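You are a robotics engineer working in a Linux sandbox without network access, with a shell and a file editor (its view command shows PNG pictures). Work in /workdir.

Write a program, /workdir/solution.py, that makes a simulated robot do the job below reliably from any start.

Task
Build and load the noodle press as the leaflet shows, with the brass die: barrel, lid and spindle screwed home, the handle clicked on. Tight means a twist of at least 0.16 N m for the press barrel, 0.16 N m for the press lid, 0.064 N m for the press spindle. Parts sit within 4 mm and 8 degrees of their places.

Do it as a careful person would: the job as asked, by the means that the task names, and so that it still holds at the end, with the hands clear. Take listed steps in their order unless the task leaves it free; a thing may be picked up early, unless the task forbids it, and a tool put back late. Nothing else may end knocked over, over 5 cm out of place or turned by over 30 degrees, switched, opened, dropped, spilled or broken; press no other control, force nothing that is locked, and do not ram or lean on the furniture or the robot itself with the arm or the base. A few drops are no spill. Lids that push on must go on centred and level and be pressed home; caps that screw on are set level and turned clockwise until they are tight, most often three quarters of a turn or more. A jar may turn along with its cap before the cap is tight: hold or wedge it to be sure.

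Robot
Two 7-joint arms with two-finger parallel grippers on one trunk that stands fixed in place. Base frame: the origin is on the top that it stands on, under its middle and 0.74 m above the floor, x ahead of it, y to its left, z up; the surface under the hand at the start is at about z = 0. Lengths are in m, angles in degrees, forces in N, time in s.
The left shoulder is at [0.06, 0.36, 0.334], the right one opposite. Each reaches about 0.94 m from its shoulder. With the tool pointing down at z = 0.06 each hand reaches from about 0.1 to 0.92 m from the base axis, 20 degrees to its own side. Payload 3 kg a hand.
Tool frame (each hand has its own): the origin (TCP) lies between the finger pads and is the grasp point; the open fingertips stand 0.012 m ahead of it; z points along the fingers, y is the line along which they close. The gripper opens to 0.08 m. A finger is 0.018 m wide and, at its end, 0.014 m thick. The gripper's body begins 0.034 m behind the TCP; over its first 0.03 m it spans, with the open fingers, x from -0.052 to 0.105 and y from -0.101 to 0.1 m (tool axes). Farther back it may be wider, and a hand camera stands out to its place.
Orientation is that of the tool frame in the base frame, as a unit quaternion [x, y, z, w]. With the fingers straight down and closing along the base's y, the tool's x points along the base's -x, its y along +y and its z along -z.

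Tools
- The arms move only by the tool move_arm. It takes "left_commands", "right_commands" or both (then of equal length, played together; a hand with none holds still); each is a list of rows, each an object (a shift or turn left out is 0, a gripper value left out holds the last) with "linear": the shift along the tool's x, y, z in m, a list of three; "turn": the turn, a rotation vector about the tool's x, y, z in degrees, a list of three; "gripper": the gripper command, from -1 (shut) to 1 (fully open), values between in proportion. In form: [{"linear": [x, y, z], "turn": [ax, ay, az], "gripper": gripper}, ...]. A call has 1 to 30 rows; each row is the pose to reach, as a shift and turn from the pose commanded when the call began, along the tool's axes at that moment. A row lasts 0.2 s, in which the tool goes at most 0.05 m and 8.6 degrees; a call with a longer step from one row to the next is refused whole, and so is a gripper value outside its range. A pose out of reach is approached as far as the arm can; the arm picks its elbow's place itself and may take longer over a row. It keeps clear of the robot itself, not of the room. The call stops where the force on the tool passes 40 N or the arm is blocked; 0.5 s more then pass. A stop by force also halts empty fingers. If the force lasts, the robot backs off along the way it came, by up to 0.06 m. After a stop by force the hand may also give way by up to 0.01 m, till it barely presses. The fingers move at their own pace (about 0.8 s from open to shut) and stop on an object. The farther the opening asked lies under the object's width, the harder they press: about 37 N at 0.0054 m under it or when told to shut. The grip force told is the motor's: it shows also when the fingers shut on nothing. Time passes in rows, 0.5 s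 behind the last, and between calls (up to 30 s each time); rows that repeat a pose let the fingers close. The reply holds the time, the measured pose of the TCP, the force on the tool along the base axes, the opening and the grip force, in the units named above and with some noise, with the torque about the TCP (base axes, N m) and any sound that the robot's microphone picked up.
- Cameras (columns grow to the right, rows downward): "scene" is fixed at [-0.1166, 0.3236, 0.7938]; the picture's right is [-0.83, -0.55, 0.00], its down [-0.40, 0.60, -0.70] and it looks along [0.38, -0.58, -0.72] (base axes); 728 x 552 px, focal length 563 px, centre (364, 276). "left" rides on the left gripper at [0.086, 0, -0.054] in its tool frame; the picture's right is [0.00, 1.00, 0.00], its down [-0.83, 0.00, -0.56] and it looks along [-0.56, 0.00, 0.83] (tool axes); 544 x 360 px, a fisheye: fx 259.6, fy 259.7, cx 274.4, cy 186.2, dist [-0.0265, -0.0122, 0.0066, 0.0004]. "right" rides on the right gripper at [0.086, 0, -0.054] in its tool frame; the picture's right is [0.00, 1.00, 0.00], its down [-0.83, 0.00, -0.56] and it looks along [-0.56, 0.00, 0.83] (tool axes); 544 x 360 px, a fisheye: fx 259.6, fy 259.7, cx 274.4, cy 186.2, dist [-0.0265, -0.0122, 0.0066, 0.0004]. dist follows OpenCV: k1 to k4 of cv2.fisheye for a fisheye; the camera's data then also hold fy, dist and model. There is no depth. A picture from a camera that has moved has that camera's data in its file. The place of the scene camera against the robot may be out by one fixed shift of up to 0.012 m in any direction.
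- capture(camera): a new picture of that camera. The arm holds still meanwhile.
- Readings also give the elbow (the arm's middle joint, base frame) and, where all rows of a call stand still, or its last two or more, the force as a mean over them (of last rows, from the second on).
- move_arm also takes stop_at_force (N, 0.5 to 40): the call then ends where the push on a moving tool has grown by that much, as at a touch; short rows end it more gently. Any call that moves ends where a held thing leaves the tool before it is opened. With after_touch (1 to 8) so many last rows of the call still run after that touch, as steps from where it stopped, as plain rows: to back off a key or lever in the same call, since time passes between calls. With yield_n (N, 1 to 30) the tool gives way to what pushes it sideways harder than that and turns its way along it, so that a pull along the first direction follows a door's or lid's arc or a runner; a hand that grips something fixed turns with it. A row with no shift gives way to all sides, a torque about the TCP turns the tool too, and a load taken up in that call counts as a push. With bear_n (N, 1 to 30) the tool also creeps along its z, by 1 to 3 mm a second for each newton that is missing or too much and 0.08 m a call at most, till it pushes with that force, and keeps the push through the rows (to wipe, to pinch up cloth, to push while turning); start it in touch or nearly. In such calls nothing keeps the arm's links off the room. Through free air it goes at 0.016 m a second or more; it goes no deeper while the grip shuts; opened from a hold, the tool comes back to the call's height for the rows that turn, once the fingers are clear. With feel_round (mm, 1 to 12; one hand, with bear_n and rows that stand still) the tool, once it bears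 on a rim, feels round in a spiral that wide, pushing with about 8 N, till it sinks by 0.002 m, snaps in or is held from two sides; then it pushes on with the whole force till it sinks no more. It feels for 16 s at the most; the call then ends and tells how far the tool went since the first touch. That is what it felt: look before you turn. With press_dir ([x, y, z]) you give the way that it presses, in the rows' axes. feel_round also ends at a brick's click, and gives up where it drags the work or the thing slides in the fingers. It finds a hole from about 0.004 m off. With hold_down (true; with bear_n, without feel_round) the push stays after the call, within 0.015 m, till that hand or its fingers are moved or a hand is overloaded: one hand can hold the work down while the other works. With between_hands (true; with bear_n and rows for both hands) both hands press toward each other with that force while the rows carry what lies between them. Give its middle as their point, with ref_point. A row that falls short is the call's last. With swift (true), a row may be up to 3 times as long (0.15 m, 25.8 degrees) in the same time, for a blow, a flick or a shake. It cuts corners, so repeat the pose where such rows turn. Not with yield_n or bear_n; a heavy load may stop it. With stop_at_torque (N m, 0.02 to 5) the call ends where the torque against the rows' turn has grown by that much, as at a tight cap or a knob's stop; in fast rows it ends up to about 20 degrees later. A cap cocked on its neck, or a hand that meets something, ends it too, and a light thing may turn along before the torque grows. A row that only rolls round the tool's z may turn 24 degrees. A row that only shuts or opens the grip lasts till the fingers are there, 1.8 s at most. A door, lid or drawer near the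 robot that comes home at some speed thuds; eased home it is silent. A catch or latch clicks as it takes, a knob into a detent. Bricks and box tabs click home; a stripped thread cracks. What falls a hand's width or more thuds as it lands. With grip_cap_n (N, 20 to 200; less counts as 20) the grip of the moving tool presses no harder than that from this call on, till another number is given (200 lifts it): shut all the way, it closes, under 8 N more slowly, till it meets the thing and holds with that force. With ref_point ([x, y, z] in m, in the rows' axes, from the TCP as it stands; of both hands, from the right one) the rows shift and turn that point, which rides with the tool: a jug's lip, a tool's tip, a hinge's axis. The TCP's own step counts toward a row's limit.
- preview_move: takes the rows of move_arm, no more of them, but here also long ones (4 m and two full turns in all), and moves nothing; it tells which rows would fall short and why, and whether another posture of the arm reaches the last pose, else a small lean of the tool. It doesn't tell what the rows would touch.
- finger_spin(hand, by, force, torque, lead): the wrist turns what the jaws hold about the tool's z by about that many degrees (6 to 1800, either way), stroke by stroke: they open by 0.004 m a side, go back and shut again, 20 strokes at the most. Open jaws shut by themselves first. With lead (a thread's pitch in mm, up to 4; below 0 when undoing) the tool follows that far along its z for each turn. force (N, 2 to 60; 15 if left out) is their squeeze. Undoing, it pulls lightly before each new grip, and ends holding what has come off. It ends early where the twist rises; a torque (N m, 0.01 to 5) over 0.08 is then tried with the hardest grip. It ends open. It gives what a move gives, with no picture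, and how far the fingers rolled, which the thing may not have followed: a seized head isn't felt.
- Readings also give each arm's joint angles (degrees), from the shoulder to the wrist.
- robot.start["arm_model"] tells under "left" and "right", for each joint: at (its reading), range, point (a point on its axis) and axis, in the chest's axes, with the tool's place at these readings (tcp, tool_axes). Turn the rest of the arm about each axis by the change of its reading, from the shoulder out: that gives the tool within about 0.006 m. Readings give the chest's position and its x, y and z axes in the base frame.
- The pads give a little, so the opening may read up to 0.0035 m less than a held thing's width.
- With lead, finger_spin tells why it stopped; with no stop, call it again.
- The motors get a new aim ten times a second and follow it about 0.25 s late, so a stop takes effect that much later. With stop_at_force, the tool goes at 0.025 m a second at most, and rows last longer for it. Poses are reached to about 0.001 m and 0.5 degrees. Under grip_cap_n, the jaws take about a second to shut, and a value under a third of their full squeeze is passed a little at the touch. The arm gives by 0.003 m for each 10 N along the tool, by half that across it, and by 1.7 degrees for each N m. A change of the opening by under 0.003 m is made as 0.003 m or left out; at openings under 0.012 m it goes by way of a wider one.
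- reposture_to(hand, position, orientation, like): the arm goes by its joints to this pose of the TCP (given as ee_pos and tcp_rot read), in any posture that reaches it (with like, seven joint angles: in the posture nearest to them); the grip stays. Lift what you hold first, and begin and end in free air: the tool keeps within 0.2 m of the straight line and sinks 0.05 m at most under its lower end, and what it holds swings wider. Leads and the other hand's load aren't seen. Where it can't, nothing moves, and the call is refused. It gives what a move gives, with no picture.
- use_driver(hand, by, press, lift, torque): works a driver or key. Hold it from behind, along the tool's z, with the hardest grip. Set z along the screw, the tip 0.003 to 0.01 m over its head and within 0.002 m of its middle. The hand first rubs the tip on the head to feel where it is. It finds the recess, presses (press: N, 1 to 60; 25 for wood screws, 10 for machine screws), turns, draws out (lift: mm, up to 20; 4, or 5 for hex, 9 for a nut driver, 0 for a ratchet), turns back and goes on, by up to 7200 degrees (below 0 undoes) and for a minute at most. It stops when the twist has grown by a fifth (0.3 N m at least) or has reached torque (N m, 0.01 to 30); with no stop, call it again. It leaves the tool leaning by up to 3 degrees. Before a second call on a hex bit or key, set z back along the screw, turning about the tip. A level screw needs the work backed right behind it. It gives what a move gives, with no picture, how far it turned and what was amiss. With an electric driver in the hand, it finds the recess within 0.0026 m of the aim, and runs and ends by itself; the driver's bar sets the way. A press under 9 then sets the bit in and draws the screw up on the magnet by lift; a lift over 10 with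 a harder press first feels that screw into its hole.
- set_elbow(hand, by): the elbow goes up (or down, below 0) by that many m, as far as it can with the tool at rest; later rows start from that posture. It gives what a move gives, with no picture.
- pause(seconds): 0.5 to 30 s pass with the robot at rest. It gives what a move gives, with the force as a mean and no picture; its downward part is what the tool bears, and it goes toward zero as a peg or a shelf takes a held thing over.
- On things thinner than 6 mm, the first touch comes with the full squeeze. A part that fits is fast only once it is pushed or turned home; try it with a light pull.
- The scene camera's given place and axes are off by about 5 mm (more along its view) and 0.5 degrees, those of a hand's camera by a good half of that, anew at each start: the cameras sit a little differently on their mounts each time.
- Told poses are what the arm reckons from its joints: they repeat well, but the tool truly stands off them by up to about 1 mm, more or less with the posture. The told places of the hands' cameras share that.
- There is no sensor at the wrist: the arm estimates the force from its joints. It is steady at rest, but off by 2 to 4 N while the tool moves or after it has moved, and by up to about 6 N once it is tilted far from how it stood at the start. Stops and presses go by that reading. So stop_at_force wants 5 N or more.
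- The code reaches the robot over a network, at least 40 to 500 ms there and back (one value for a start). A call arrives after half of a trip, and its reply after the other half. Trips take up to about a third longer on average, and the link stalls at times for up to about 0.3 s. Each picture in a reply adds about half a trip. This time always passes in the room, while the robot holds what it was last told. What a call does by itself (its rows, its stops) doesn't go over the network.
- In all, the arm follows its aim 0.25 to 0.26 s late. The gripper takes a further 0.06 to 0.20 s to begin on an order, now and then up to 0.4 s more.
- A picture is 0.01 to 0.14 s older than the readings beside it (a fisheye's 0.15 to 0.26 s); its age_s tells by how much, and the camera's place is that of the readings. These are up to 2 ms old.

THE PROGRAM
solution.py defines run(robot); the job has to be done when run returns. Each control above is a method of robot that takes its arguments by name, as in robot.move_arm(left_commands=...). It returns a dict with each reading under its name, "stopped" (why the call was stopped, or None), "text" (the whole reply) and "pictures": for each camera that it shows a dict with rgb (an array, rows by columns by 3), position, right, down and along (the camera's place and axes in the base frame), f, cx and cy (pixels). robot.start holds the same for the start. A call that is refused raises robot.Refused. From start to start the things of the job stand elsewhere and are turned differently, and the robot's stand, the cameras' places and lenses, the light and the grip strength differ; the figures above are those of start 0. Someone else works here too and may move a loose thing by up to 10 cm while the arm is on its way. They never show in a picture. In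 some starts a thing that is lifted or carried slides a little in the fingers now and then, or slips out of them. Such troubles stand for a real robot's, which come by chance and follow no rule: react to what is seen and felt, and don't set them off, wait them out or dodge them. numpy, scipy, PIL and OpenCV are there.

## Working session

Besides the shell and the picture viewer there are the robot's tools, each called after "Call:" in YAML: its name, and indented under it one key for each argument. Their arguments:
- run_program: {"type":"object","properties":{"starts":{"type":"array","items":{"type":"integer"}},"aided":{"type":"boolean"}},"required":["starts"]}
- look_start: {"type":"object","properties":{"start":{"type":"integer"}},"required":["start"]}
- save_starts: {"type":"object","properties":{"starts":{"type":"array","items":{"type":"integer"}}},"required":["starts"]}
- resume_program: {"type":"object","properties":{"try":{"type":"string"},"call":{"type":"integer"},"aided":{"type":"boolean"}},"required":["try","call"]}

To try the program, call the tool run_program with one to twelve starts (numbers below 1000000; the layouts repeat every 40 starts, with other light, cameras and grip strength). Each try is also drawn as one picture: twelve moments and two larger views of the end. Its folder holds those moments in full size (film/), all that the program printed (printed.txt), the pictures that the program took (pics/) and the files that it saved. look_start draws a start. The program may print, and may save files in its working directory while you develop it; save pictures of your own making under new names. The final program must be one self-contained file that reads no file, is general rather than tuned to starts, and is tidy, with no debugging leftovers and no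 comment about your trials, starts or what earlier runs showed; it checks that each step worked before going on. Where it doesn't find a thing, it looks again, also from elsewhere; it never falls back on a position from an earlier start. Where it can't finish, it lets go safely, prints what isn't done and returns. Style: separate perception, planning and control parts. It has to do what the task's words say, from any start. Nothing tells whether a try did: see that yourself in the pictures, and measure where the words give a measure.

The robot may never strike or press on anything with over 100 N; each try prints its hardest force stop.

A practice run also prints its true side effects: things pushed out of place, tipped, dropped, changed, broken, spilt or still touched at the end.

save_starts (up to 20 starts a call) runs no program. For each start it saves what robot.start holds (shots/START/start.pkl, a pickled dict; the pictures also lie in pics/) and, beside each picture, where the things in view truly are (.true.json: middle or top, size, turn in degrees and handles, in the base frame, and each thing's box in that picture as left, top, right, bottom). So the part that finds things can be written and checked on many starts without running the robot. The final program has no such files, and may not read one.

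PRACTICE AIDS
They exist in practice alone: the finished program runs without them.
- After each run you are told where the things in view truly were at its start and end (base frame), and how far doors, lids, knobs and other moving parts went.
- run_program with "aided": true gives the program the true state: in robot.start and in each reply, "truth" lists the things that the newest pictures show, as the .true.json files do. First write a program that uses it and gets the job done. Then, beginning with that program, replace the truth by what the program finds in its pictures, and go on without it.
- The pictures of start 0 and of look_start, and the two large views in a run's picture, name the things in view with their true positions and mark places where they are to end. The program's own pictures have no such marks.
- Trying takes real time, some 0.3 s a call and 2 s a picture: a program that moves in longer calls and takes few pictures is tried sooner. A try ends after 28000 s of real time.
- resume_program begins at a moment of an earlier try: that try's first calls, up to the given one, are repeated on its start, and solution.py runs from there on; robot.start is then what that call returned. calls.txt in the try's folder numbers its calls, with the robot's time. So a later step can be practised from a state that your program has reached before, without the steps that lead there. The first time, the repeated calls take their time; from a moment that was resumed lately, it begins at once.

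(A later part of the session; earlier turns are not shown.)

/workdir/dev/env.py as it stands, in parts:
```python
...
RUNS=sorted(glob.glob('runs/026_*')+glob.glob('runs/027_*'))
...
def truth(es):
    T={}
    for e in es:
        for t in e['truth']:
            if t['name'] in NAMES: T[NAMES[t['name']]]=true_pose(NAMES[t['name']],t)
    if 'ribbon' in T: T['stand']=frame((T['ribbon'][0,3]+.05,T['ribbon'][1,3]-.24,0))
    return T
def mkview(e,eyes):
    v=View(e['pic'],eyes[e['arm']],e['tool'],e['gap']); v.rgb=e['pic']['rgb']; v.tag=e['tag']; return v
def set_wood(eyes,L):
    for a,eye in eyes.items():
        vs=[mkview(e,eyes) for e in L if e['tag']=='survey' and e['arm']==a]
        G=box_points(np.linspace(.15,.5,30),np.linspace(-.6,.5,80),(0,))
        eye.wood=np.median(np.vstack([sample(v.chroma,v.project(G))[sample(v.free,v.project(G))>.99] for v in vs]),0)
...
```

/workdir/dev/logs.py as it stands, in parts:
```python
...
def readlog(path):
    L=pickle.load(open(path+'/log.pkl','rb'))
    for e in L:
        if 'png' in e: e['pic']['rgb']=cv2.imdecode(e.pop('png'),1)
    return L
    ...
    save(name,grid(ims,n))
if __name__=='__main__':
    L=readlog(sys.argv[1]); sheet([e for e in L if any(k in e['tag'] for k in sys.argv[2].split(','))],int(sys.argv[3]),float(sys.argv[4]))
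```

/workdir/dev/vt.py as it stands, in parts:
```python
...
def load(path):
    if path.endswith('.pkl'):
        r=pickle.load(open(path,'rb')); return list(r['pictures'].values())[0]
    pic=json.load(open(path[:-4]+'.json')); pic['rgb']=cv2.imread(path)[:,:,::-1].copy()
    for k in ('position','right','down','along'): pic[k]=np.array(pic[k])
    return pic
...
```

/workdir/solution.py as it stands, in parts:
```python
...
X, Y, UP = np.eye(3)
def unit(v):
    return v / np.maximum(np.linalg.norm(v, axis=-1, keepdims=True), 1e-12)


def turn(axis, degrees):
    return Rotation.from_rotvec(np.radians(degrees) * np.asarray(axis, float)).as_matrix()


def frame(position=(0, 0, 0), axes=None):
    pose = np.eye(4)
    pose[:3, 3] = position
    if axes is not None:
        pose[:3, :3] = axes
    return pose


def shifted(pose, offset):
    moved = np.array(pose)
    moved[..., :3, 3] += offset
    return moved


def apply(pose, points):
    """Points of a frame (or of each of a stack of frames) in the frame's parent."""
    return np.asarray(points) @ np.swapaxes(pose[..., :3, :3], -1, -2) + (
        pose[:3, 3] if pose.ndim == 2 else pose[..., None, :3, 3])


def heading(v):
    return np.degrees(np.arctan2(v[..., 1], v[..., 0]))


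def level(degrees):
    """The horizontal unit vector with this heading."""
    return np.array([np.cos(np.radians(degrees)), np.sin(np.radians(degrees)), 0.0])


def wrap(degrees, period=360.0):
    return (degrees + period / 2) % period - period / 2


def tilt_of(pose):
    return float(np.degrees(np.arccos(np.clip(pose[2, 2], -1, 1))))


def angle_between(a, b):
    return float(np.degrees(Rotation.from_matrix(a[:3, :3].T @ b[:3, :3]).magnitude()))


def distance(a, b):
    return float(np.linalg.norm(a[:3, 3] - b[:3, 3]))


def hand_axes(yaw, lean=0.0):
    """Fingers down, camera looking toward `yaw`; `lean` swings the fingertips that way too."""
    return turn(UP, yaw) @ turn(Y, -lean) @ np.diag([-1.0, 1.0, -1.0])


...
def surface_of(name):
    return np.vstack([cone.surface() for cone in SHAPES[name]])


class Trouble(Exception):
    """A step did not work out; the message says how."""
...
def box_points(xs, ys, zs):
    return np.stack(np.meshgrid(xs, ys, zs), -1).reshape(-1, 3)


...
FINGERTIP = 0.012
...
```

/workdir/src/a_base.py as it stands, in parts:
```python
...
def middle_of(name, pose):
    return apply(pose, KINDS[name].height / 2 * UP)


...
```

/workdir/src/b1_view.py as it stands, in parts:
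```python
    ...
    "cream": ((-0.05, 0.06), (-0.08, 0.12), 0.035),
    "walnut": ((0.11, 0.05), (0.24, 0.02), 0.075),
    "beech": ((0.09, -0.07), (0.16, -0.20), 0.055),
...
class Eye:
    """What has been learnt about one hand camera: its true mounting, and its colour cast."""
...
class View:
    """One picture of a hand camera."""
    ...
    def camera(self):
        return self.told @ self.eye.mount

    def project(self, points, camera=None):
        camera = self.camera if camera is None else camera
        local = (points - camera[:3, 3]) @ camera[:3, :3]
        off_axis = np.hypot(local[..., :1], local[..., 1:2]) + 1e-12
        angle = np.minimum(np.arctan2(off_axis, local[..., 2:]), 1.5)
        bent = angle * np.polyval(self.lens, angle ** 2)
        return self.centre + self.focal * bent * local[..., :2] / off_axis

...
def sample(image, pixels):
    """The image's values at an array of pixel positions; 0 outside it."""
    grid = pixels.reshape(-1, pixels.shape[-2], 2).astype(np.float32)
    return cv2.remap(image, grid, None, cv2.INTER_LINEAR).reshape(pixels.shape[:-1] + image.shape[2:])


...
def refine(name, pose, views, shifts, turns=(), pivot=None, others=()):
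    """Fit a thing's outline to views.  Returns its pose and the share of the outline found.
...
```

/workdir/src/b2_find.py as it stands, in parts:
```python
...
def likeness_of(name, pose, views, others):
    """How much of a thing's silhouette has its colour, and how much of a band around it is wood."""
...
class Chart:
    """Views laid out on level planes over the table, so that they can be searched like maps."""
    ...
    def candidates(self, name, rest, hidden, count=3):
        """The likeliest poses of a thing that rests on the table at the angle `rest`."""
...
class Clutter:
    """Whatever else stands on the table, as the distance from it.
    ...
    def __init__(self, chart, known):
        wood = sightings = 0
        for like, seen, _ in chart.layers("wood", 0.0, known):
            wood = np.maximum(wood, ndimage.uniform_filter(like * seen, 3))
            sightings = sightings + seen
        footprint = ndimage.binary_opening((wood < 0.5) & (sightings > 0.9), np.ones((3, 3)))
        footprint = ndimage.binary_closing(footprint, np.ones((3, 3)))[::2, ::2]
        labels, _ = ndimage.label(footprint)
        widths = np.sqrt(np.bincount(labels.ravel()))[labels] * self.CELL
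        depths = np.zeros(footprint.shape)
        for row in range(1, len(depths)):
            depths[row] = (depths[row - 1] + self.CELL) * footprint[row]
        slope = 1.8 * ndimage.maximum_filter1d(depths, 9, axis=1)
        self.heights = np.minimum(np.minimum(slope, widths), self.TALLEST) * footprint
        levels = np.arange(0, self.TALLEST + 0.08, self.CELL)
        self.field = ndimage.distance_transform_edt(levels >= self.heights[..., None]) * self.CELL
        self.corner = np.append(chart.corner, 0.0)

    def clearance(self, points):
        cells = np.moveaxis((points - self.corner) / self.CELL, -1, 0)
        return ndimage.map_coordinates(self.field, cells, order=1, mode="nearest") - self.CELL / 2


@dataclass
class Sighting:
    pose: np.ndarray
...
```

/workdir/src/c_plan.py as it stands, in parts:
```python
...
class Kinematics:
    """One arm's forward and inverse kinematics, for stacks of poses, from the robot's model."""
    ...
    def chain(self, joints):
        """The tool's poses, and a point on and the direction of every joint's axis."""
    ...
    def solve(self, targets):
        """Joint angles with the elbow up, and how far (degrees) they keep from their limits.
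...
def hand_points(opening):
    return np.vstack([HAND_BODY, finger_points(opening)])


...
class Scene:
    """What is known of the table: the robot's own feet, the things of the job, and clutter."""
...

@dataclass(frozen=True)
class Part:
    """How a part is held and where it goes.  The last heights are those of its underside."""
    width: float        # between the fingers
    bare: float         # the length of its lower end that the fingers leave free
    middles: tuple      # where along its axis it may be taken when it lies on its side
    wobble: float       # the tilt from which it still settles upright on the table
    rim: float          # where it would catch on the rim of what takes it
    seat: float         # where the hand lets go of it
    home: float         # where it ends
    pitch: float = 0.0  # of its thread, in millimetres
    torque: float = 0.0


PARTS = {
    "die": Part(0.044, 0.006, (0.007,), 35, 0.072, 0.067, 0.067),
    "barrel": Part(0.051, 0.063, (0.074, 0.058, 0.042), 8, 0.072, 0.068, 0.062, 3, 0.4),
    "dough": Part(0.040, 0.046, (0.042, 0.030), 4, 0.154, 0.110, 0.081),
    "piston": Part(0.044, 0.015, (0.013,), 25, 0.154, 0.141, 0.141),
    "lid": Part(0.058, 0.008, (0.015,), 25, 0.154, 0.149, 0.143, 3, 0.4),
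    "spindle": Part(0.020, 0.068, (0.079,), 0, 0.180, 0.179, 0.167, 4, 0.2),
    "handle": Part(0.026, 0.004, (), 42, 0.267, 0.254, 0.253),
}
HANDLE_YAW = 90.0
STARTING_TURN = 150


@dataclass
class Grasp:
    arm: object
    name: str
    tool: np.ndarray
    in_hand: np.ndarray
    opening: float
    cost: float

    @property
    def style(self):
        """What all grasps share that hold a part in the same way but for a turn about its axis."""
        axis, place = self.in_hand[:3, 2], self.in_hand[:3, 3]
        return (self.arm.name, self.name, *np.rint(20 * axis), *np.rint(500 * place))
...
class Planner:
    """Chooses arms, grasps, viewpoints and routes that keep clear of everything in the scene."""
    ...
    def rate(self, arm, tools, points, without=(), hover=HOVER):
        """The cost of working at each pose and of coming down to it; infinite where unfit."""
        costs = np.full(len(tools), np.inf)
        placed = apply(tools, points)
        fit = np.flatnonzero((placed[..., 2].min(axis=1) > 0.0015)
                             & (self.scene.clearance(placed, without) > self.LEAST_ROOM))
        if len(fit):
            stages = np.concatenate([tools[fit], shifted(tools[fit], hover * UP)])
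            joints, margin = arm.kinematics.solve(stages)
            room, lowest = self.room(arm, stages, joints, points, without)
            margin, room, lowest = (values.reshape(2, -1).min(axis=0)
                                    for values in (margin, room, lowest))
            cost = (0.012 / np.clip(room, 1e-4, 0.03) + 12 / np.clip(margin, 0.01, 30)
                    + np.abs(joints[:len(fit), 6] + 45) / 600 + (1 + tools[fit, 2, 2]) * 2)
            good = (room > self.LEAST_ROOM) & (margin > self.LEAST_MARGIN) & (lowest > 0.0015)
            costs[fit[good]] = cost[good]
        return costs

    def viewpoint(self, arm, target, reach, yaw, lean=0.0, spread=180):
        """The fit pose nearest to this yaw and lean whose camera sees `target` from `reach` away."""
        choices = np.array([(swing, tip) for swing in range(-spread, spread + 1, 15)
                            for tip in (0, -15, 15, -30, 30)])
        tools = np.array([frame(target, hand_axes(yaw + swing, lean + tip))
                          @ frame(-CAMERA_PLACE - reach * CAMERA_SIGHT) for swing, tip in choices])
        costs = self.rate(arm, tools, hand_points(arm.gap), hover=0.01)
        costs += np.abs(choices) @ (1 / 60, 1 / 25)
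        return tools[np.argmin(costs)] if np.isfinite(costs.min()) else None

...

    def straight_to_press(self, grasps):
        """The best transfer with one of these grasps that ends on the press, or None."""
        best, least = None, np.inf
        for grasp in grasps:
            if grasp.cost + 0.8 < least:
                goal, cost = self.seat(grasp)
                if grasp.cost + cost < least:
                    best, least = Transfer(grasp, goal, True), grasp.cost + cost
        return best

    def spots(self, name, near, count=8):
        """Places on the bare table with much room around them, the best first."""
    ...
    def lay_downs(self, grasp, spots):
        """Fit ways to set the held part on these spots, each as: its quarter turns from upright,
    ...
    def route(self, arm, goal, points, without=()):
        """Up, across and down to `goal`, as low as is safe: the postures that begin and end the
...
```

```bash
cd /workdir; python3 - <<'E'
s=open('src/b2_find.py').read()
s=s[:s.index('@dataclass\nclass Sighting')]
s=s.replace('''        self.corner = np.append(chart.corner, 0.0)

''','''        self.corner = np.append(chart.corner, 0.0)
        self.wood = ndimage.uniform_filter(wood, 9)[::2, ::2]

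    def bare(self, points):
        """Which of these points lie over wood that was in plain sight."""
        cells = ((points - self.corner) / self.CELL)[:, :2].T
        return ndimage.map_coordinates(self.wood, cells, order=0) > 0.7

''')
s+='''@dataclass
class Sighting:
    pose: np.ndarray
    score: float


CARRIERS = {"dough": ("saucer", 0.004), "spindle": ("block", 0.006)}


def wood_tone(views):
    """The chroma that most of the table has in these views."""
    points = box_points(np.linspace(0.15, 0.5, 30), np.linspace(-0.6, 0.5, 80), (0,))
    pixels = [view.project(points) for view in views]
    return np.median(np.vstack([sample(view.chroma, each)[sample(view.free, each) > 0.99]
                                for view, each in zip(views, pixels)]), axis=0)


class Finder:
    """Finds the things of the job in views, given what the scene already holds."""

    def __init__(self, scene):
        self.scene = scene

    def others(self, name, near=None):
        """The solids of the other things, or only of those that stand near a place."""
        cones = self.scene.cones(other for other in self.scene.things if other != name)
        return [cone for cone in cones
                if near is None or np.linalg.norm((cone.start - near)[:2]) < 0.15]

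    def settle(self, name, pose, views, reach=0.008):
        """Fit a thing that rests near `pose`, sliding and turning it on the table."""
        middle = middle_of(name, pose)
        views = sorted((view for view in views if sample(view.free, view.project(middle[None]))[0]),
                       key=lambda view: np.linalg.norm(view.camera[:3, 3] - middle))[:4]
        if not views:
            return Sighting(pose, 0.0)
        upright = abs(pose[2, 2]) > 0.9
        turns, pivot = ([] if upright and not KINDS[name].period else [9 * UP]), middle
        shifts = [reach * X, reach * Y]
        if name == "spindle" and upright:
            shifts, turns, pivot = [], [7 * X, 7 * Y, 30 * UP], apply(pose, 0.012 * UP)
        pose, support = refine(name, pose, views, shifts, turns, pivot, self.others(name, middle))
        fill, free = likeness_of(name, pose, views, self.others(name))
        return Sighting(pose, float(support * fill ** 2 * free ** 3))

    def find(self, name, chart):
        """The best sighting of a thing anywhere on the chart, however it lies."""
        kind = KINDS[name]
        hidden = self.scene.cones(other for other in self.scene.things
                                  if other != name and KINDS[other].colour == kind.colour)
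        sightings = [Sighting(np.eye(4), 0.0)]
        for rest in kind.rests:
            for pose in chart.candidates(name, rest, hidden):
                sightings.append(self.settle(name, pose, chart.views))
                sightings[-1].score *= 1.0 if rest == kind.rests[0] else 0.85
        carrier, height = CARRIERS.get(name, (None, 0))
        if carrier in self.scene.things:
            pose = frame(self.scene.things[carrier][:3, 3] + height * UP)
            sightings.append(self.settle(name, pose, chart.views))
        return max(sightings, key=lambda sighting: sighting.score)

    def gripped(self, name, pose, view):
        """Fit a part that the fingers have just closed on; it still rests where it did."""
        across = unit(np.cross(view.tool[:3, 1], UP))
        if name == "spindle" and pose[2, 2] > 0.9:
            freedom = [], [3 * view.tool[:3, 1]], apply(pose, 0.012 * UP)
        else:
            freedom = [0.004 * across], [], None
        return Sighting(*refine(name, pose, [view], *freedom, self.others(name, pose[:3, 3])))

    def carried(self, name, pose, view):
        """Fit a part that may have slid or swung between the pads."""
        x, y, z, tcp = view.tool[:3].T
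        return Sighting(*refine(name, pose, [view], [0.007 * x, 0.007 * z], [10 * y], tcp))

    def on_press(self, name, pose, view):
        """Fit the height of a part that sits on the press."""
        below = self.scene.cones(other for other in self.scene.press if other != name)
        pose, support = refine(name, pose, [view], [0.008 * UP], others=below)
        return Sighting(pose, support)
'''
open('src/b2_find.py','w').write(s)
s=open('src/b1_view.py').read()
s=s.replace('"walnut": ((0.11, 0.05), (0.24, 0.02), 0.075),','"walnut": ((0.11, 0.07), (0.24, -0.03), 0.075),')
open('src/b1_view.py','w').write(s)
E
cat > src/d_control.py <<'E'


# =============================================================================================
# Control
# =============================================================================================

class Link:
    """The robot, with its latest readings."""

    def __init__(self, robot):
        self.robot = robot
        self.readings = dict(robot.start)

    def call(self, tool, **arguments):
        try:
            reply = getattr(self.robot, tool)(**arguments)
        except self.robot.Refused as refusal:
            raise Trouble(f"{tool} was refused: {refusal}") from None
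        if "left_ee_pos" in reply:
            self.readings = reply
        return reply


def eased(steps):
    """Fractions of a way that takes `steps` full steps, with shorter ones at both ends."""
    count = int(np.ceil(steps)) + 2
    speeds = np.minimum(1.0, (np.minimum(np.arange(count), np.arange(count)[::-1]) + 1) / 3)
    return np.cumsum(speeds) / speeds.sum()


def straight_path(start, goal, step=0.04, turn_step=7.5):
    swing = Rotation.from_matrix(start[:3, :3].T @ goal[:3, :3]).as_rotvec(degrees=True)
    steps = max(distance(start, goal) / step, np.linalg.norm(swing) / turn_step)
    return [frame((1 - t) * start[:3, 3] + t * goal[:3, 3], start[:3, :3] @ turn(swing, t))
            for t in eased(steps)]


class Arm:
    """One arm with its hand and camera.  Keeps track of the pose that it was last told to hold."""

    ROWS_PER_CALL = 30
    PARKED = np.array([0.0, -30.0, -90.0, 110.0, -30.0, 70.0, -45.0])
    SOFT_SQUEEZE = 3.5
    SOFT_STIFFNESS = 1200.0

    def __init__(self, link, name):
        self.link, self.name = link, name
        self.kinematics = Kinematics(link.robot.start, name)
        self.side = self.kinematics.side
        self.eye = Eye()
        self.press = None   # where this arm's own readings put the press
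        self.grasp = None
        self.aim = self.pose
        self.parked = False

    def reading(self, key):
        return self.link.readings[f"{self.name}_{key}"]

    @property
    def pose(self):
        return frame(self.reading("ee_pos"), Rotation.from_quat(self.reading("tcp_rot")).as_matrix())

    @property
    def joints(self):
        return np.array(self.reading("joint angles"))

    @property
    def gap(self):
        return self.reading("finger_gap")

    @property
    def holding(self):
        return self.gap > 0.008 and self.reading("finger_force") > 0.7

    def rows(self, poses):
        steps = np.linalg.inv(self.aim) @ np.asarray(poses)
        turns = Rotation.from_matrix(steps[:, :3, :3]).as_rotvec(degrees=True)
        return [{"linear": step[:3, 3].tolist(), "turn": rotation.tolist()}
                for step, rotation in zip(steps, turns)]

    def send(self, rows, **options):
        return self.link.call("move_arm", **{f"{self.name}_commands": rows}, **options)

    def reaches(self, poses):
        """Whether the robot itself expects to get along these poses."""
        picks = np.unique(np.linspace(0, len(poses) - 1, self.ROWS_PER_CALL).round().astype(int))
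        rows = self.rows(np.asarray(poses)[picks])
        return "fall short" not in self.link.call(
            "preview_move", **{f"{self.name}_commands": rows})["text"]

    def follow(self, poses, **options):
        """Go along the poses, one a row.  Returns why the arm stopped early, or None."""
        while len(poses):
            batch, poses = poses[:self.ROWS_PER_CALL], poses[self.ROWS_PER_CALL:]
            stopped = self.send(self.rows(batch), **options)["stopped"]
            self.aim = np.array(batch[-1])
            if distance(self.aim, self.pose) > 0.012:
                stopped = stopped or "the arm fell short"
            if stopped:
                self.aim = self.pose
            if self.grasp and not self.holding:
                raise Trouble(f"the {self.grasp.name} slipped out of the fingers")
            if stopped and "left the tool" in stopped:
                nearest = np.argmin([distance(pose, self.aim) + angle_between(pose, self.aim) / 200
                                     for pose in batch])
                poses = [*batch[nearest:], *poses]
            elif stopped:
                return stopped
        return None

    def move(self, goal, step=0.04, **options):
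        """Go straight through free air, and come to rest."""
        stopped = self.follow([*straight_path(self.aim, goal, step), goal], **options)
        if stopped:
            raise Trouble(f"the {self.name} arm did not get through: {stopped}")

    def move_exactly(self, goal):
        for _ in range(3):
            self.move(goal, 0.02)
            if distance(goal, self.pose) < 0.0007 and angle_between(goal, self.pose) < 0.7:
                return
            self.aim = self.pose

    def rise(self, height):
        self.move(shifted(self.aim, height * UP), 0.02)

    def feel(self, height, force, step=0.001):
        """Go up or down to this height, unless the force grows first.  Returns whether it did."""
        start, way = self.aim, height - self.aim[2, 3]
        shares = np.linspace(0, 1, int(abs(way) / step) + 2)[1:]
        stopped = self.follow([shifted(start, share * way * UP) for share in (*shares, 1)],
                              stop_at_force=force)
        if stopped and "row's line" in stopped:
            self.aim = shifted(start, (self.pose[2, 3] - start[2, 3]) * UP)
        return bool(stopped)

    def reposture(self, joints):
        goal = self.kinematics.chain(joints[None])[0][0]
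        self.link.call("reposture_to", hand=self.name, position=goal[:3, 3].tolist(),
                       orientation=Rotation.from_matrix(goal[:3, :3]).as_quat().tolist(),
                       like=joints.tolist())
        self.aim = self.pose

    def cross(self, first, last):
        """Swing from one posture to another, gently at both ends."""
        tools = self.kinematics.chain(first + np.linspace(0, 1, 12)[:, None] * (last - first))[0]
        steps = 11 * max(max(distance(a, b) / 0.045, angle_between(a, b) / 7.5)
                         for a, b in zip(tools, tools[1:]))
        poses = self.kinematics.chain(first + eased(steps)[:, None] * (last - first))[0]
        poses = [*straight_path(self.aim, tools[0])[:-1], *poses]
        if self.reaches(poses):
            stopped = self.follow(poses)
            if stopped and "fell short" not in stopped:
                raise Trouble(f"the {self.name} arm did not get through: {stopped}")
        elif distance(self.aim, tools[0]) > 0.005:
            self.move(tools[0])
        if np.abs(self.joints - last).max() > 20 or distance(self.pose, poses[-1]) > 0.01:
            self.reposture(last)

    def open_to(self, opening):
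        self.grasp = None
        self.send([{"gripper": float(np.clip(opening / 0.04 - 1, -1, 1))}])

    def grip(self, width):
        self.open_to(0.0)
        return self.holding and abs(self.gap - width) < 0.0045

    def grip_softly(self, width):
        """Close by steps on something that dents, until it is held with a few newtons."""
        opening = width + 0.002
        for _ in range(7):
            if abs(self.gap - opening) < 0.003:
                self.open_to(opening + 0.006)
            self.open_to(opening)
            self.link.call("pause", seconds=0.5)
            squeeze = self.reading("finger_force")
            if squeeze > 0.6 * self.SOFT_SQUEEZE or self.gap < width - 0.009:
                break
            opening = self.gap - (self.SOFT_SQUEEZE - squeeze) / self.SOFT_STIFFNESS - 0.0003
        return self.holding

    def orbit(self, point, degrees, force):
        """Turn clockwise about the vertical through a point, pushing down all the while."""
        down = -self.aim[2, :3]
        rows = [{"turn": (angle * down).tolist()} for angle in np.linspace(0, degrees, 30)[1:]]
        self.send(rows, ref_point=apply(np.linalg.inv(self.aim), point).tolist(),
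                  bear_n=force, press_dir=down.tolist())
        self.aim = self.pose

    def spin(self, degrees, pitch, torque):
        """Screw what is between the fingers.  Returns how far they rolled, and if it went tight."""
        self.grasp = None
        reply = self.link.call("finger_spin", hand=self.name, by=degrees, force=20, lead=pitch,
                               torque=torque)
        self.aim = self.pose
        return reply["fingers rolled"], "torque asked for" in (reply["stopped"] or "")

    def view(self):
        picture = self.link.call("capture", camera=self.name)["pictures"][self.name]
        return View(picture, self.eye, self.pose, self.gap)


class Mover:
    """Takes one hand at a time along planned routes, with the other arm folded out of the way."""

    def __init__(self, planner, arms):
        self.planner, self.arms = planner, arms

    @staticmethod
    def home(arm):
        return frame((0.42, 0.44 * arm.side, 0.36), hand_axes(0))

    def travel(self, arm, goal):
        for other in self.arms:
            if other is not arm:
                self.park(other)
        if arm.parked:
            arm.reposture(arm.kinematics.solve(self.home(arm)[None])[0][0])
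            arm.parked = False
        self.drive(arm, goal)

    def drive(self, arm, goal):
        points, without = hand_points(arm.gap), ()
        if arm.grasp:
            without = (arm.grasp.name,)
            points = np.vstack([points, apply(arm.grasp.in_hand, surface_of(arm.grasp.name))])
        if distance(arm.aim, goal) > 0.015 or angle_between(arm.aim, goal) > 10:
            arm.cross(*self.planner.route(arm, goal, points, without))
        arm.move(goal)

    def park(self, arm):
        if not arm.parked:
            self.drive(arm, self.home(arm))
            arm.reposture(arm.PARKED)
            arm.parked = True
E
cat > src/e_job.py <<'E'


# =============================================================================================
# The job
# =============================================================================================

class Lookout:
    """Takes the cameras where they are needed, and keeps the scene up to date."""

    SURE = {"stand": 0.08, "saucer": 0.2, "block": 0.1, "die": 0.3, "barrel": 0.07, "dough": 0.1,
            "piston": 0.2, "lid": 0.15, "spindle": 0.06, "handle": 0.02}

    def __init__(self, scene, planner, mover):
        self.scene, self.planner, self.mover = scene, planner, mover
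        self.finder = Finder(scene)

    def view_from(self, arm, pose):
        self.mover.travel(arm, pose)
        return arm.view()

    def accept(self, name, sighting):
        if sighting.score > self.SURE[name]:
            self.scene.things[name] = sighting.pose
        return sighting.score > self.SURE[name]

    def sweep(self, ahead=0.35, swing=0):
        """Views of the whole table, half of them by each hand."""
        views = []
        for arm in sorted(self.mover.arms, key=lambda arm: arm.parked):
            own = [self.view_from(arm, frame((ahead, arm.side * y, 0.36),
                                             hand_axes((swing - 90) * arm.side, -21)))
                   for y in (-0.04, 0.14, 0.32, 0.5)]
            arm.eye.wood = wood_tone(own)
            views += own
        return views

    def survey(self):
        """Find everything on the table, and learn how each camera sits on its hand."""
        views = []
        for ahead, swing in ((0.35, 0), (0.45, 40), (0.38, -40)):
            views += self.sweep(ahead, swing)
            chart = Chart(views)
            if all([self.accept(name, self.finder.find(name, chart))
                    for name in KINDS if name not in self.scene.things]):
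                break
        if "stand" not in self.scene.things:
            raise Trouble("the stand is not to be seen")
        self.scene.clutter = Clutter(chart, self.scene.fixed + self.scene.cones(KINDS))
        for arm in sorted(self.mover.arms, key=lambda arm: arm.parked):
            self.calibrate(arm)
        for name, pose in list(self.scene.things.items()):
            if name != "stand":
                self.accept(name, self.finder.settle(name, pose, views))

    def calibrate(self, arm):
        neck, views = apply(self.scene.things["stand"], 0.06 * UP), []
        for swing, reach in ((-90, 0.155), (0, 0.155), (0, 0.22), (90, 0.155), (45, 0.29)):
            pose = self.planner.viewpoint(arm, neck, reach, swing - 90 * arm.side)
            if pose is not None:
                views.append(self.view_from(arm, pose))
        stand, support = calibrate(arm.eye, self.scene.things["stand"], views)
        if support < 0.35:
            raise Trouble(f"the {arm.name} camera can't make out the stand")
        self.scene.things["stand"], arm.press = stand, stand[:3, 3]

    def views_of(self, place, reach, swings, lean=-20):
        """Views of a place from several sides, by the hand that is already out if it can."""
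        for arm in sorted(self.mover.arms, key=lambda arm: arm.parked):
            poses = [self.planner.viewpoint(arm, place, reach, swing - 60 * arm.side, lean, 45)
                     for swing in swings]
            if all(pose is not None for pose in poses):
                return [self.view_from(arm, pose) for pose in poses]
        return []

    def search(self, name, near=None):
        """Find a part that is not where it was thought to be, first nearby and then everywhere."""
        names = [*CARRIERS.get(name, ())[:1], name]
        views = [] if near is None else self.views_of((*near[:2], 0.0), 0.33, (-50, 50))
        for sweep in (None, (0.35, 0), (0.45, 40)):
            if sweep:
                views += self.sweep(*sweep)
            if views:
                chart = Chart(views) if sweep else Chart(views, near, (0.2, 0.2))
                if [self.accept(each, self.finder.find(each, chart)) for each in names][-1]:
                    return
        raise Trouble(f"the {name} is not to be seen")

    def confirm(self, arm, name):
        """Look closely at a part on the table.  Returns whether it is about where it was."""
        view, pose = arm.view(), self.scene.things[name]
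        if name == "spindle" and pose[2, 2] > 0.9:
            block = self.scene.things["block"]
            if self.accept("block", self.finder.settle("block", block, [view])):
                pose = shifted(pose, self.scene.things["block"][:3, 3] - block[:3, 3])
        return self.accept(name, self.finder.settle(name, pose, [view]))


class Job:
    """Builds the press, part by part, and checks every step."""

    ATTEMPTS = 6
    OFFSETS = [np.zeros(3)] + [radius * level(angle) for radius in (0.002, 0.004)
                               for angle in (0, 180, 60, 240, 120, 300)]

    def __init__(self, robot):
        self.link = Link(robot)
        self.arms = [Arm(self.link, name) for name in ("left", "right")]
        self.scene = Scene([arm.kinematics.shoulder for arm in self.arms])
        self.planner = Planner(self.scene, self.arms)
        self.mover = Mover(self.planner, self.arms)
        self.lookout = Lookout(self.scene, self.planner, self.mover)
        self.finder = self.lookout.finder
        self.done = []

    def run(self):
        try:
            for arm in self.arms:
                arm.open_to(0.08)
                arm.rise(max(0.36 - arm.aim[2, 3], 0))
            self.lookout.survey()
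            for name in PARTS:
                self.fit(name)
                self.done.append(name)
        except Trouble as trouble:
            print(f"Stopped, as {trouble}.")
        self.withdraw()
        missing = [name for name in PARTS if name not in self.done]
        print(f"Not fitted: {', '.join(missing)}." if missing else "The press is built and loaded.")

    def withdraw(self):
        for arm in self.arms:
            try:
                self.let_go(arm)
                self.mover.park(arm)
            except Trouble as trouble:
                print(f"The {arm.name} arm stays where it is, as {trouble}.")

    def fit(self, name):
        for _ in range(self.ATTEMPTS):
            try:
                if name not in self.scene.press:
                    self.bring(name)
                self.secure(name)
                return
            except Trouble as trouble:
                print(f"Trying again, as {trouble}.")
                self.recover(name)
        raise Trouble(f"the {name} could not be fitted")

    def recover(self, name):
        """Free the hand, and find out where the part is now."""
        arm = min(self.arms, key=lambda arm: arm.parked)
        near = arm.pose[:3, 3]
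        near = self.let_go(arm, near)
        if name not in self.scene.press:
            self.lookout.search(name, near)

    def let_go(self, arm, near=None):
        """Set down whatever the hand holds, and lift it clear.  Returns where the part is."""
        if arm.parked:
            return near
        if arm.grasp and arm.holding:
            grasp = arm.grasp
            grasp.tool = arm.aim
            ways = self.planner.lay_downs(grasp, self.planner.spots(grasp.name, arm.aim[:3, 3]))
            if ways:
                arm.rise(0.03)
                self.carry(arm, shifted(ways[0][2], 0.03 * UP))
                self.lay_down(arm, ways[0][2])
                return ways[0][2][:3, 3]
        if arm.gap > 0.008:
            arm.open_to(min(arm.gap + 0.012, 0.08))
        arm.grasp = None
        arm.rise(np.clip(0.36 - arm.aim[2, 3], 0, 0.06))
        arm.open_to(0.08)
        return near

    def bring(self, name):
        """Take a part to its place on the press, by way of the table if it has to be regripped."""
        for _ in range(4):
            transfer = self.take(name)
            arm, goal = transfer.grasp.arm, transfer.goal
            if transfer.to_press:
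                self.carry(arm, shifted(goal, (PARTS[name].rim + 0.02 - goal[2, 3]) * UP))
                self.set_in(arm, goal)
                return
            self.carry(arm, shifted(goal, 0.03 * UP))
            self.lay_down(arm, goal)
            self.lookout.search(name, goal[:3, 3])
        raise Trouble(f"the {name} could not be turned upright")

    def take(self, name):
        """Look closely at a part and pick it up.  Returns the transfer that this begins."""
        if name not in self.scene.things:
            self.lookout.search(name)
        for _ in range(4):
            transfer, before = self.planner.transfer(name), self.scene.things[name]
            grasp, arm = transfer.grasp, transfer.grasp.arm
            self.mover.travel(arm, shifted(grasp.tool, Planner.HOVER * UP))
            if not self.lookout.confirm(arm, name):
                self.lookout.search(name, before[:3, 3])
                continue
            pose = self.scene.things[name]
            tool = pose @ np.linalg.inv(grasp.in_hand)
            if distance(tool, grasp.tool) < 0.005 and angle_between(tool, grasp.tool) < 6:
                grasp.tool = tool
                self.close_on(grasp, pose)
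                arm.rise(0.04)
                return transfer
        raise Trouble(f"the {name} keeps turning up elsewhere")

    def close_on(self, grasp, pose):
        arm, name = grasp.arm, grasp.name
        arm.open_to(grasp.opening)
        arm.move_exactly(shifted(grasp.tool, (Planner.HOVER - 0.01) * UP))
        if arm.feel(grasp.tool[2, 3], 15, step=0.005):
            raise Trouble(f"the hand met something on its way down to the {name}")
        arm.move_exactly(grasp.tool)
        if not (arm.grip_softly if name == "dough" else arm.grip)(PARTS[name].width):
            raise Trouble(f"the fingers did not get hold of the {name}")
        centred = shifted(pose, (arm.pose - grasp.tool)[:3, 3] @ grasp.tool[:3, 1] * grasp.tool[:3, 1])
        sighting = self.finder.gripped(name, centred, arm.view())
        grasp.in_hand = np.linalg.inv(arm.pose) @ (sighting.pose if sighting.score > 0.25 else centred)
        arm.grasp = grasp

    def carry(self, arm, goal):
        """Take the held part to a pose, and see how it sits in the fingers there."""
        grasp = arm.grasp
        self.mover.travel(arm, goal @ np.linalg.inv(grasp.in_hand))
        expected = arm.pose @ grasp.in_hand
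        sighting = self.finder.carried(grasp.name, expected, arm.view())

    def lay_down(self, arm, goal):
        grasp = arm.grasp
        tool = goal @ np.linalg.inv(grasp.in_hand)
        arm.move(shifted(tool, 0.008 * UP), 0.01)
        arm.feel(tool[2, 3] - (0 if grasp.name == "dough" else 0.001), 6)
        arm.open_to(grasp.opening)
        arm.rise(Planner.HOVER)

    def set_in(self, arm, goal):
        """Lower the held part into its place, feeling for it if it catches on the rim."""
        grasp, name, part = arm.grasp, arm.grasp.name, PARTS[arm.grasp.name]
        seated = goal @ np.linalg.inv(grasp.in_hand)
        beyond = -0.001 if name in ("dough", "piston") else 0.003
        for offset in self.OFFSETS:
            above = shifted(seated, offset + (part.rim - part.seat + 0.004) * UP)
            arm.move_exactly(above)
            arm.feel(seated[2, 3] - beyond, 6)
            high = (arm.pose @ grasp.in_hand)[2, 3] - part.seat
            if self.start_thread(arm) if name == "spindle" else high < (part.rim - part.seat) / 2:
                self.scene.things[name] = shifted(goal, (part.home - part.seat) * UP * (name == "dough"))
                self.scene.press.append(name)
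                arm.open_to(min(part.width + 0.012, 0.08))
                arm.rise(0.05)
                return
            arm.rise(above[2, 3] - arm.aim[2, 3])
        raise Trouble(f"the {name} does not go into its place")

    def start_thread(self, arm):
        """Turn the spindle by hand, and try with a light pull whether its thread has caught."""
        start = arm.aim
        axis = (arm.pose @ arm.grasp.in_hand)[:3, 3]
        arm.orbit(axis, STARTING_TURN, 5)
        low = arm.aim
        if arm.feel(low[2, 3] + 0.006, 6):
            arm.move(low)
            return True
        self.mover.travel(arm, shifted(start, 0.006 * UP))
        return False

    def secure(self, name):
        part = PARTS[name]
        if part.pitch:
            self.screw_home(name)
        elif name == "handle":
            self.click_on()
        self.scene.things[name][2, 3] = part.home
        arm = min(self.arms, key=lambda arm: arm.parked)
        self.finder.on_press(name, frame((*arm.press[:2], part.home), self.scene.things[name][:3, :3]), arm.view())

    def reach_from_above(self, name, yaws):
        """Put a hand's open fingers around a part that sits on the press.  Returns the arm."""
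        part = PARTS[name]
        arm, tool = self.planner.from_above(name, yaws, sorted(self.arms, key=lambda arm: arm.parked))
        self.mover.travel(arm, shifted(tool, 0.05 * UP))
        arm.open_to(min(part.width + 0.016, 0.08))
        if arm.feel(tool[2, 3], 15, step=0.005):
            raise Trouble(f"the hand met something on its way down to the {name}")
        arm.move_exactly(tool)
        return arm

    def screw_home(self, name):
        part = PARTS[name]
        arm = self.reach_from_above(name, np.arange(0, 360, 15))
        thread = 360 * 1000 * (part.seat - part.home) / part.pitch
        rolled = 0
        while rolled < 2 * thread:
            more, tight = arm.spin(int(1.25 * thread), part.pitch, part.torque)
            rolled += more
            if tight or more < 30:
                break
        arm.rise(0.05)
        if not tight:
            raise Trouble(f"the {name} does not get tight")

    def click_on(self):
        part, pose = PARTS["handle"], self.scene.things["handle"]
        arm = self.reach_from_above("handle", heading(pose[:3, 0]) + np.array([0, 180]))
        if not arm.grip(part.width):
            raise Trouble("the fingers did not get hold of the handle")
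        swing = wrap(HANDLE_YAW - heading(pose[:3, 0]), 180)
        arm.move(frame(arm.aim[:3, 3], turn(UP, swing) @ arm.aim[:3, :3]))
        pose[:3, :3] = turn(UP, HANDLE_YAW)
        start = arm.aim
        arm.feel(start[2, 3] - 0.014, 30)
        arm.move(start)
        fast = arm.feel(start[2, 3] + 0.005, 6)
        arm.move(start)
        arm.open_to(part.width + 0.016)
        arm.rise(0.05)
        if not fast:
            raise Trouble("the handle did not click on")


def run(robot):
    Job(robot).run()
E
python3 - <<'E'
s=open('/workdir/src/c_plan.py').read()
s=s.replace('''    def straight_to_press(self, grasps):''','''    def from_above(self, name, yaws, arms):
        """An arm and an upright tool pose for it that takes a part where it sits on the press."""
        height = self.scene.things[name][2, 3] + PARTS[name].bare + FINGERTIP
        choices = []
        for rank, arm in enumerate(arms):
            tools = np.array([frame((*arm.press[:2], height), hand_axes(yaw)) for yaw in yaws])
            costs = self.rate(arm, tools, hand_points(0.08), self.scene.press, hover=0.05)
            costs += 0.5 * rank + np.array([angle_between(tool, arm.aim) for tool in tools]) / 400
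            choices.append((costs.min(), rank, arm, tools[np.argmin(costs)]))
        cost, _, arm, tool = min(choices)
        if not np.isfinite(cost):
            raise Trouble(f"neither hand gets at the {name} on the press")
        return arm, tool

    def straight_to_press(self, grasps):''')
open('/workdir/src/c_plan.py','w').write(s)
E
cat > dev/trace.py <<'E'


# ---- development trace (not part of the final program) ----
import pickle, time, functools, traceback
_NAMES={'brass vermicelli die':'die','rice dough roll':'dough','press piston':'piston','press barrel':'barrel','press lid':'lid','press spindle':'spindle','press handle':'handle','dough saucer':'saucer','spindle block':'block'}
_LOG=[]; _TRUE={}; _OUT=open('trace.txt','w'); _J={}
def _t(*a):
    print('%6.1f'%(_J['job'].link.readings['time_s'] if 'job' in _J else 0),*a,file=_OUT,flush=True)
def _r(v,k=1000,n=1): return np.round(np.asarray(v,float)*k,n).tolist()
def _err(name,pose):
    t=_TRUE.get(name)
    if t is None: return '(not in view)'
    return 'err %s tilt %.0f/%s'%(_r(middle_of(name,pose)-t['centre']),tilt_of(pose),t['tilt'])+(' yaw %.0f/%s'%(heading(pose[:3,0]),t['yaw']) if name in('handle','spindle') else '')
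_call=Link.call
def _call2(self,tool,**kw):
    r=_call(self,tool,**kw)
    if tool=='capture':
        _TRUE.clear()
        for t in r.get('truth') or []:
            if t['name'] in _NAMES: _TRUE[_NAMES[t['name']]]=t
        a=next(a for a in _J['job'].arms if a.name==kw['camera']); p=dict(r['pictures'][a.name]); rgb=p.pop('rgb')
        st=[f.name for f in traceback.extract_stack() if f.name in('sweep','calibrate','search','confirm','close_on','carry','secure','inspect')]
        _LOG.append(dict(tag=(st[-1] if st else '?')+' '+_J.get('name',''),arm=a.name,pic=p,png=cv2.imencode('.png',rgb)[1],truth=r.get('truth'),tool=a.pose,gap=a.gap,joints=a.joints,
                         mount=a.eye.mount.copy(),wood=a.eye.wood.copy(),press=a.press,things={k:v.copy() for k,v in _J['job'].scene.things.items()},mounted=list(_J['job'].scene.press),in_hand=a.grasp and a.grasp.in_hand.copy(),t=self.readings['time_s']))
    elif r.get('stopped') or r.get('heard') or tool=='finger_spin':
        _t('  ',tool,(r.get('stopped') or '')[:110],r.get('heard') or '',r.get('fingers rolled',''))
    elif tool=='reposture_to': _t('   reposture',kw['hand'],_r(kw['position'],1,2))
    return r
Link.call=_call2
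def _wrap(cls,fn,before=None,after=None):
    f=getattr(cls,fn)
    def g(self,*a,**k):
        if before: before(self,*a,**k)
        t0=time.process_time(); r=f(self,*a,**k); _J['cpu']=time.process_time()-t0
        if after: after(self,r,*a,**k)
        return r
    setattr(cls,fn,g)
_wrap(Job,'fit',lambda s,n:(_J.update(name=n),_t('FIT',n)))
_wrap(Job,'recover',lambda s,n:_t('RECOVER',n,traceback.format_exc().strip().split('\n')[-1][-150:],_r(min(s.arms,key=lambda a:a.parked).pose[:3,3],1,3)))
_wrap(Lookout,'accept',None,lambda s,r,n,x:_t(' see',len(_LOG)-1,n,'%.2f'%x.score,r,_err(n,x.pose)) if 'name' in _J or not r else None)
_wrap(Lookout,'calibrate',None,lambda s,r,a:_t(' press',a.name,_r(a.press),_r(a.eye.mount[:3,3])))
_wrap(Planner,'transfer',None,lambda s,r,n:_t(' plan',n,r.grasp.arm.name,'press' if r.to_press else 'table %s tilt %.0f'%(_r(r.goal[:3,3],1,3),tilt_of(r.goal)),'lean %.0f->%.0f'%(180-tilt_of(r.grasp.tool),180-tilt_of(r.goal@np.linalg.inv(r.grasp.in_hand))),'open %.3f cost %.1f cpu %.1f'%(r.grasp.opening,r.grasp.cost,_J['cpu'])))
def _fit(tag):
    def f(s,r,n,pose,v):
        d=np.linalg.inv(v.tool)
        _t(' '+tag,len(_LOG)-1,'%.2f'%r.score,'moved',_r((d@r.pose-d@pose)[:3,3]),'%.1f deg'%angle_between(pose,r.pose),_err(n,r.pose),'gap %.4f'%v.gap,'(before %s)'%_err(n,pose) if tag=='carried' else '')
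    return f
for _n in('gripped','carried','on_press'): _wrap(Finder,_n,None,_fit(_n))
_wrap(Arm,'feel',None,lambda s,r,h,f,**k:_t('  feel',r,'to %.4f at'%h,_r(s.pose[:3,3]),'part z %.4f'%(s.pose@s.grasp.in_hand)[2,3] if s.grasp else '',_r(s.reading('force'),1)) if r or f<15 else None)
_wrap(Arm,'grip_softly',None,lambda s,r,w:_t('  soft',s.gap,s.reading('finger_force')))
_wrap(Arm,'orbit',None,lambda s,r,*a:_t('  orbit',_r((s.pose@s.grasp.in_hand)[:3,3]),_r(s.reading('force'),1)))
_wrap(Arm,'spin',None,lambda s,r,*a:_t('  spin',s.name,r,_r(s.pose[:3,3])))
def run(robot):
    _J['job']=Job(robot)
    try: _J['job'].run()
    finally:
        _t('END'); pickle.dump(_LOG,open('log.pkl','wb'))
E
cat > dev/mk.sh <<'E'
#!/bin/sh
cd /workdir; cat src/*.py dev/trace.py $1 > solution.py; python3 -c "import solution"
E
chmod +x dev/mk.sh; dev/mk.sh
cat > dev/q1.py <<'E'
from env import *
class FA:
    def __init__(s,st,n): s.name=n; s.kinematics=Kinematics(st,n); s.side=s.kinematics.side; s.gap=.08; s.parked=False
def rig(r):
    L=readlog(r); st=pickle.load(open('shots/%s/start.pkl'%r.split('start')[1],'rb')); eyes={a:Eye() for a in('left','right')}; set_wood(eyes,L); T=truth(L[:8])
    arms=[FA(st,n) for n in eyes]; sc=Scene([a.kinematics.shoulder for a in arms]); F=Finder(sc); ch=Chart([mkview(e,eyes) for e in L[:8]])
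    sco={}
    for n in KINDS: s=F.find(n,ch); sc.things[n]=s.pose; sco[n]=round(s.score,2)
    sc.clutter=Clutter(ch,sc.fixed+sc.cones(KINDS))
    for a in arms: a.press=sc.things['stand'][:3,3]
    return sc,Planner(sc,arms),sco
if __name__=='__main__':
  for r in RUNS[int(sys.argv[1])::2]:
    sc,P,sco=rig(r); out=r[-2:]+' '
    for n in PARTS:
        t=time.time()
        try:
            x=P.transfer(n); out+='%s %s%s %.0f/%.0f c%.1f %.1fs | '%(n[:3],x.grasp.arm.name[0],'' if x.to_press else ' TABLE',180-tilt_of(x.grasp.tool),180-tilt_of(x.goal@np.linalg.inv(x.grasp.in_hand)),x.grasp.cost,time.time()-t)
        except Trouble as e: out+='%s FAIL %.1fs | '%(n,time.time()-t)
        sc.things[n]=frame((*P.arms[0].press[:2],PARTS[n].home)); sc.press.append(n)
    print(out,list(sco.values()),flush=True)
E
(python3 dev/q1.py 0 & python3 dev/q1.py 1; wait)
```

```text
t2 die l 15/15 c1.7 0.3s | bar l 15/78 c1.7 0.8s | dou l 0/0 c1.5 0.4s | pis l 0/0 c1.6 0.3s | lid r 30/30 c2.3 0.3s | spi l 0/0 c1.6 0.2s | han r 15/15 c1.6 0.1s |  [0.17, 0.33, 0.32, 0.56, 0.19, 0.36, 0.46, 0.59, 0.19, 0.37]
t1 die r 0/0 c1.5 0.5s | bar r 15/78 c2.6 0.4s | dou l 15/15 c1.6 0.4s | pis r 0/0 c1.5 0.5s | lid r 0/0 c1.6 0.5s | spi l 0/1 c1.5 0.2s | han l 0/0 c1.6 0.1s |  [0.24, 0.52, 0.21, 0.64, 0.14, 0.3, 0.5, 0.36, 0.19, 0.17]
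11 die r 0/0 c1.5 0.3s | bar l 45/48 c2.3 1.0s | dou r 15/15 c1.5 0.2s | pis r 15/15 c1.6 0.3s | lid l 0/0 c1.6 0.3s | spi r 0/1 c1.5 0.3s | han l 30/30 c2.9 0.1s |  [0.24, 0.5, 0.4, 0.6, 0.15, 0.38, 0.49, 0.42, 0.26, 0.39]
10 die l 15/15 c1.6 0.3s | bar l 30/63 c2.1 0.3s | dou r 15/15 c1.5 0.4s | pis l 15/15 c1.5 0.4s | lid r 0/0 c1.6 0.4s | spi r 0/0 c1.5 0.3s | han l 0/0 c1.5 0.1s |  [0.15, 0.45, 0.14, 0.45, 0.12, 0.29, 0.28, 0.16, 0.16, 0.16]
14 die r 15/15 c1.5 0.3s | bar l 0/93 c2.9 0.1s | dou l 0/0 c1.5 0.3s | pis r 30/30 c1.8 0.4s | lid r 15/15 c1.6 0.4s | spi l 15/15 c1.6 0.2s | han r 15/15 c1.6 0.1s |  [0.3, 0.44, 0.33, 0.61, 0.13, 0.39, 0.68, 0.51, 0.22, 0.18]
19 die r 15/15 c1.6 0.3s | barrel FAIL 0.0s | dou l 30/30 c1.8 0.3s | pis r 0/0 c1.6 0.4s | lid l 30/30 c1.7 0.4s | spi r 0/0 c1.5 0.3s | han r 0/0 c1.6 0.1s |  [0.16, 0.7, 0.31, 0.67, 0.15, 0.53, 0.62, 0.47, 0.32, 0.16]
t4 die l 0/0 c1.5 0.4s | bar r 30/63 c1.8 0.7s | dou r 0/0 c1.5 0.3s | pis l 0/0 c1.5 0.4s | lid r 15/15 c1.6 0.2s | spi l 0/1 c1.6 0.2s | han r 15/15 c1.6 0.1s |  [0.23, 0.55, 0.38, 0.67, 0.22, 0.38, 0.56, 0.42, 0.24, 0.25]
t3 die l 0/0 c1.5 0.3s | bar l TABLE 0/0 c2.3 1.3s | dou r 0/0 c1.5 0.4s | pis l 0/0 c1.5 0.4s | lid l 15/15 c1.8 0.2s | spi l 0/1 c1.5 0.3s | han l 15/15 c1.7 0.1s |  [0.21, 0.6, 0.31, 0.65, 0.22, 0.41, 0.57, 0.12, 0.27, 0.31]
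t6 die r 0/0 c1.9 0.3s | bar r 15/78 c3.3 0.3s | dou r 0/0 c1.5 0.3s | pis r 0/0 c1.6 0.3s | lid l 15/15 c1.7 0.4s | spi l 0/0 c1.5 0.2s | han l 0/0 c1.6 0.1s |  [0.23, 0.59, 0.32, 0.58, 0.25, 0.39, 0.45, 0.46, 0.24, 0.3]
t5 die l 0/0 c1.5 0.3s | bar l 45/48 c2.3 0.8s | dou r 0/0 c1.5 0.3s | pis r 0/0 c1.5 0.3s | lid l 0/0 c1.5 0.4s | spi l 0/1 c1.5 0.3s | han r 0/0 c1.6 0.1s |  [0.23, 0.65, 0.31, 0.57, 0.18, 0.45, 0.44, 0.4, 0.22, 0.12]
t7 die r 15/15 c2.2 0.3s | bar l 60/33 c3.6 0.2s | dou l 15/15 c1.5 0.4s | pis r 0/0 c1.5 0.4s | lid r 0/0 c1.5 0.4s | spi l 0/4 c1.5 0.4s | han l 0/0 c1.6 0.1s |  [0.18, 0.47, 0.23, 0.58, 0.14, 0.37, 0.4, 0.27, 0.29, 0.36]
t9 die r 0/0 c1.5 0.5s | bar r 45/48 c2.1 0.7s | dou l 15/15 c1.6 0.4s | pis l 15/15 c1.7 0.4s | lid r 0/0 c1.6 0.3s | spi r 0/6 c1.5 0.4s | han l TABLE 10/38 c1.7 5.1s |  [0.21, 0.45, 0.2, 0.55, 0.19, 0.3, 0.25, 0.34, 0.27, 0.12]
```

```bash
cd /workdir; python3 - <<'E'
s=open('src/c_plan.py').read()
s=s.replace('''            cost = (0.012 / np.clip(room, 1e-4, 0.03) + 12 / np.clip(margin, 0.01, 30)
                    + np.abs(joints[:len(fit), 6] + 45) / 600 + (1 + tools[fit, 2, 2]) * 2)''','''            lean = np.arccos(np.clip(-tools[fit, 2, 2], -1, 1))
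            cost = (0.012 / np.clip(room, 1e-4, 0.03) + 12 / np.clip(margin, 0.01, 30)
                    + np.abs(joints[:len(fit), 6] + 45) / 600 + lean * (1 + lean))''')
s=s.replace("costs += np.abs(choices) @ (1 / 60, 1 / 25)","costs += np.abs(choices) @ (1 / 60, 1 / 12)")
open('src/c_plan.py','w').write(s)
s=open('src/e_job.py').read()
s=s.replace('''"stand": 0.08, "saucer": 0.2, "block": 0.1, "die": 0.3, "barrel": 0.07, "dough": 0.1,
            "piston": 0.2, "lid": 0.15, "spindle": 0.06, "handle": 0.02}''','''"stand": 0.06, "saucer": 0.15, "block": 0.07, "die": 0.28, "barrel": 0.06, "dough": 0.1,
            "piston": 0.1, "lid": 0.07, "spindle": 0.06, "handle": 0.04}''')
open('src/e_job.py','w').write(s)
E
dev/mk.sh
```

```text
(no output)
```

Call:
run_program:
  starts: [0]
  aided: true

```text
start 0: the program ran to its end; ended at 547 s after 285 calls; force stops 0; side effects: none; picture: runs/028_start0/film.png
truly, at the start (base frame, m): brass vermicelli die middle [0.134, 0.054, 0.007], turned -128.0 degrees; rice dough roll middle [0.38, 0.066, 0.034], turned 111.0 degrees; press piston middle [0.14, -0.108, 0.012], turned 167.0 degrees; press barrel middle [0.367, -0.062, 0.027], turned 86.0 degrees; press lid middle [0.225, -0.331, 0.019], turned 156.0 degrees; press spindle middle [0.353, -0.299, 0.056], turned -58.0 degrees; press handle middle [0.439, -0.402, 0.012], turned 172.0 degrees; leaflet middle [0.583, -0.124, 0.133], turned -91.0 degrees; dough saucer middle [0.38, 0.066, 0.007], turned 111.0 degrees; spindle block middle [0.353, -0.299, 0.015], turned 122.0 degrees
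truly, at the end (base frame, m): press piston middle [0.31, -0.16, 0.153], turned 152.0 degrees; press barrel middle [0.31, -0.16, 0.108], turned 32.0 degrees; press lid middle [0.341, -0.222, 0.03], turned 127.0 degrees; press spindle middle [0.353, -0.299, 0.056], turned -58.0 degrees; press handle middle [0.439, -0.402, 0.012], turned 172.0 degrees
Trying again, as the lid slipped out of the fingers.
Trying again, as the lid can't be taken where it lies.
Stopped, as reposture_to was refused: it found no way there; nothing moved.
Not fitted: lid, spindle, handle.
```

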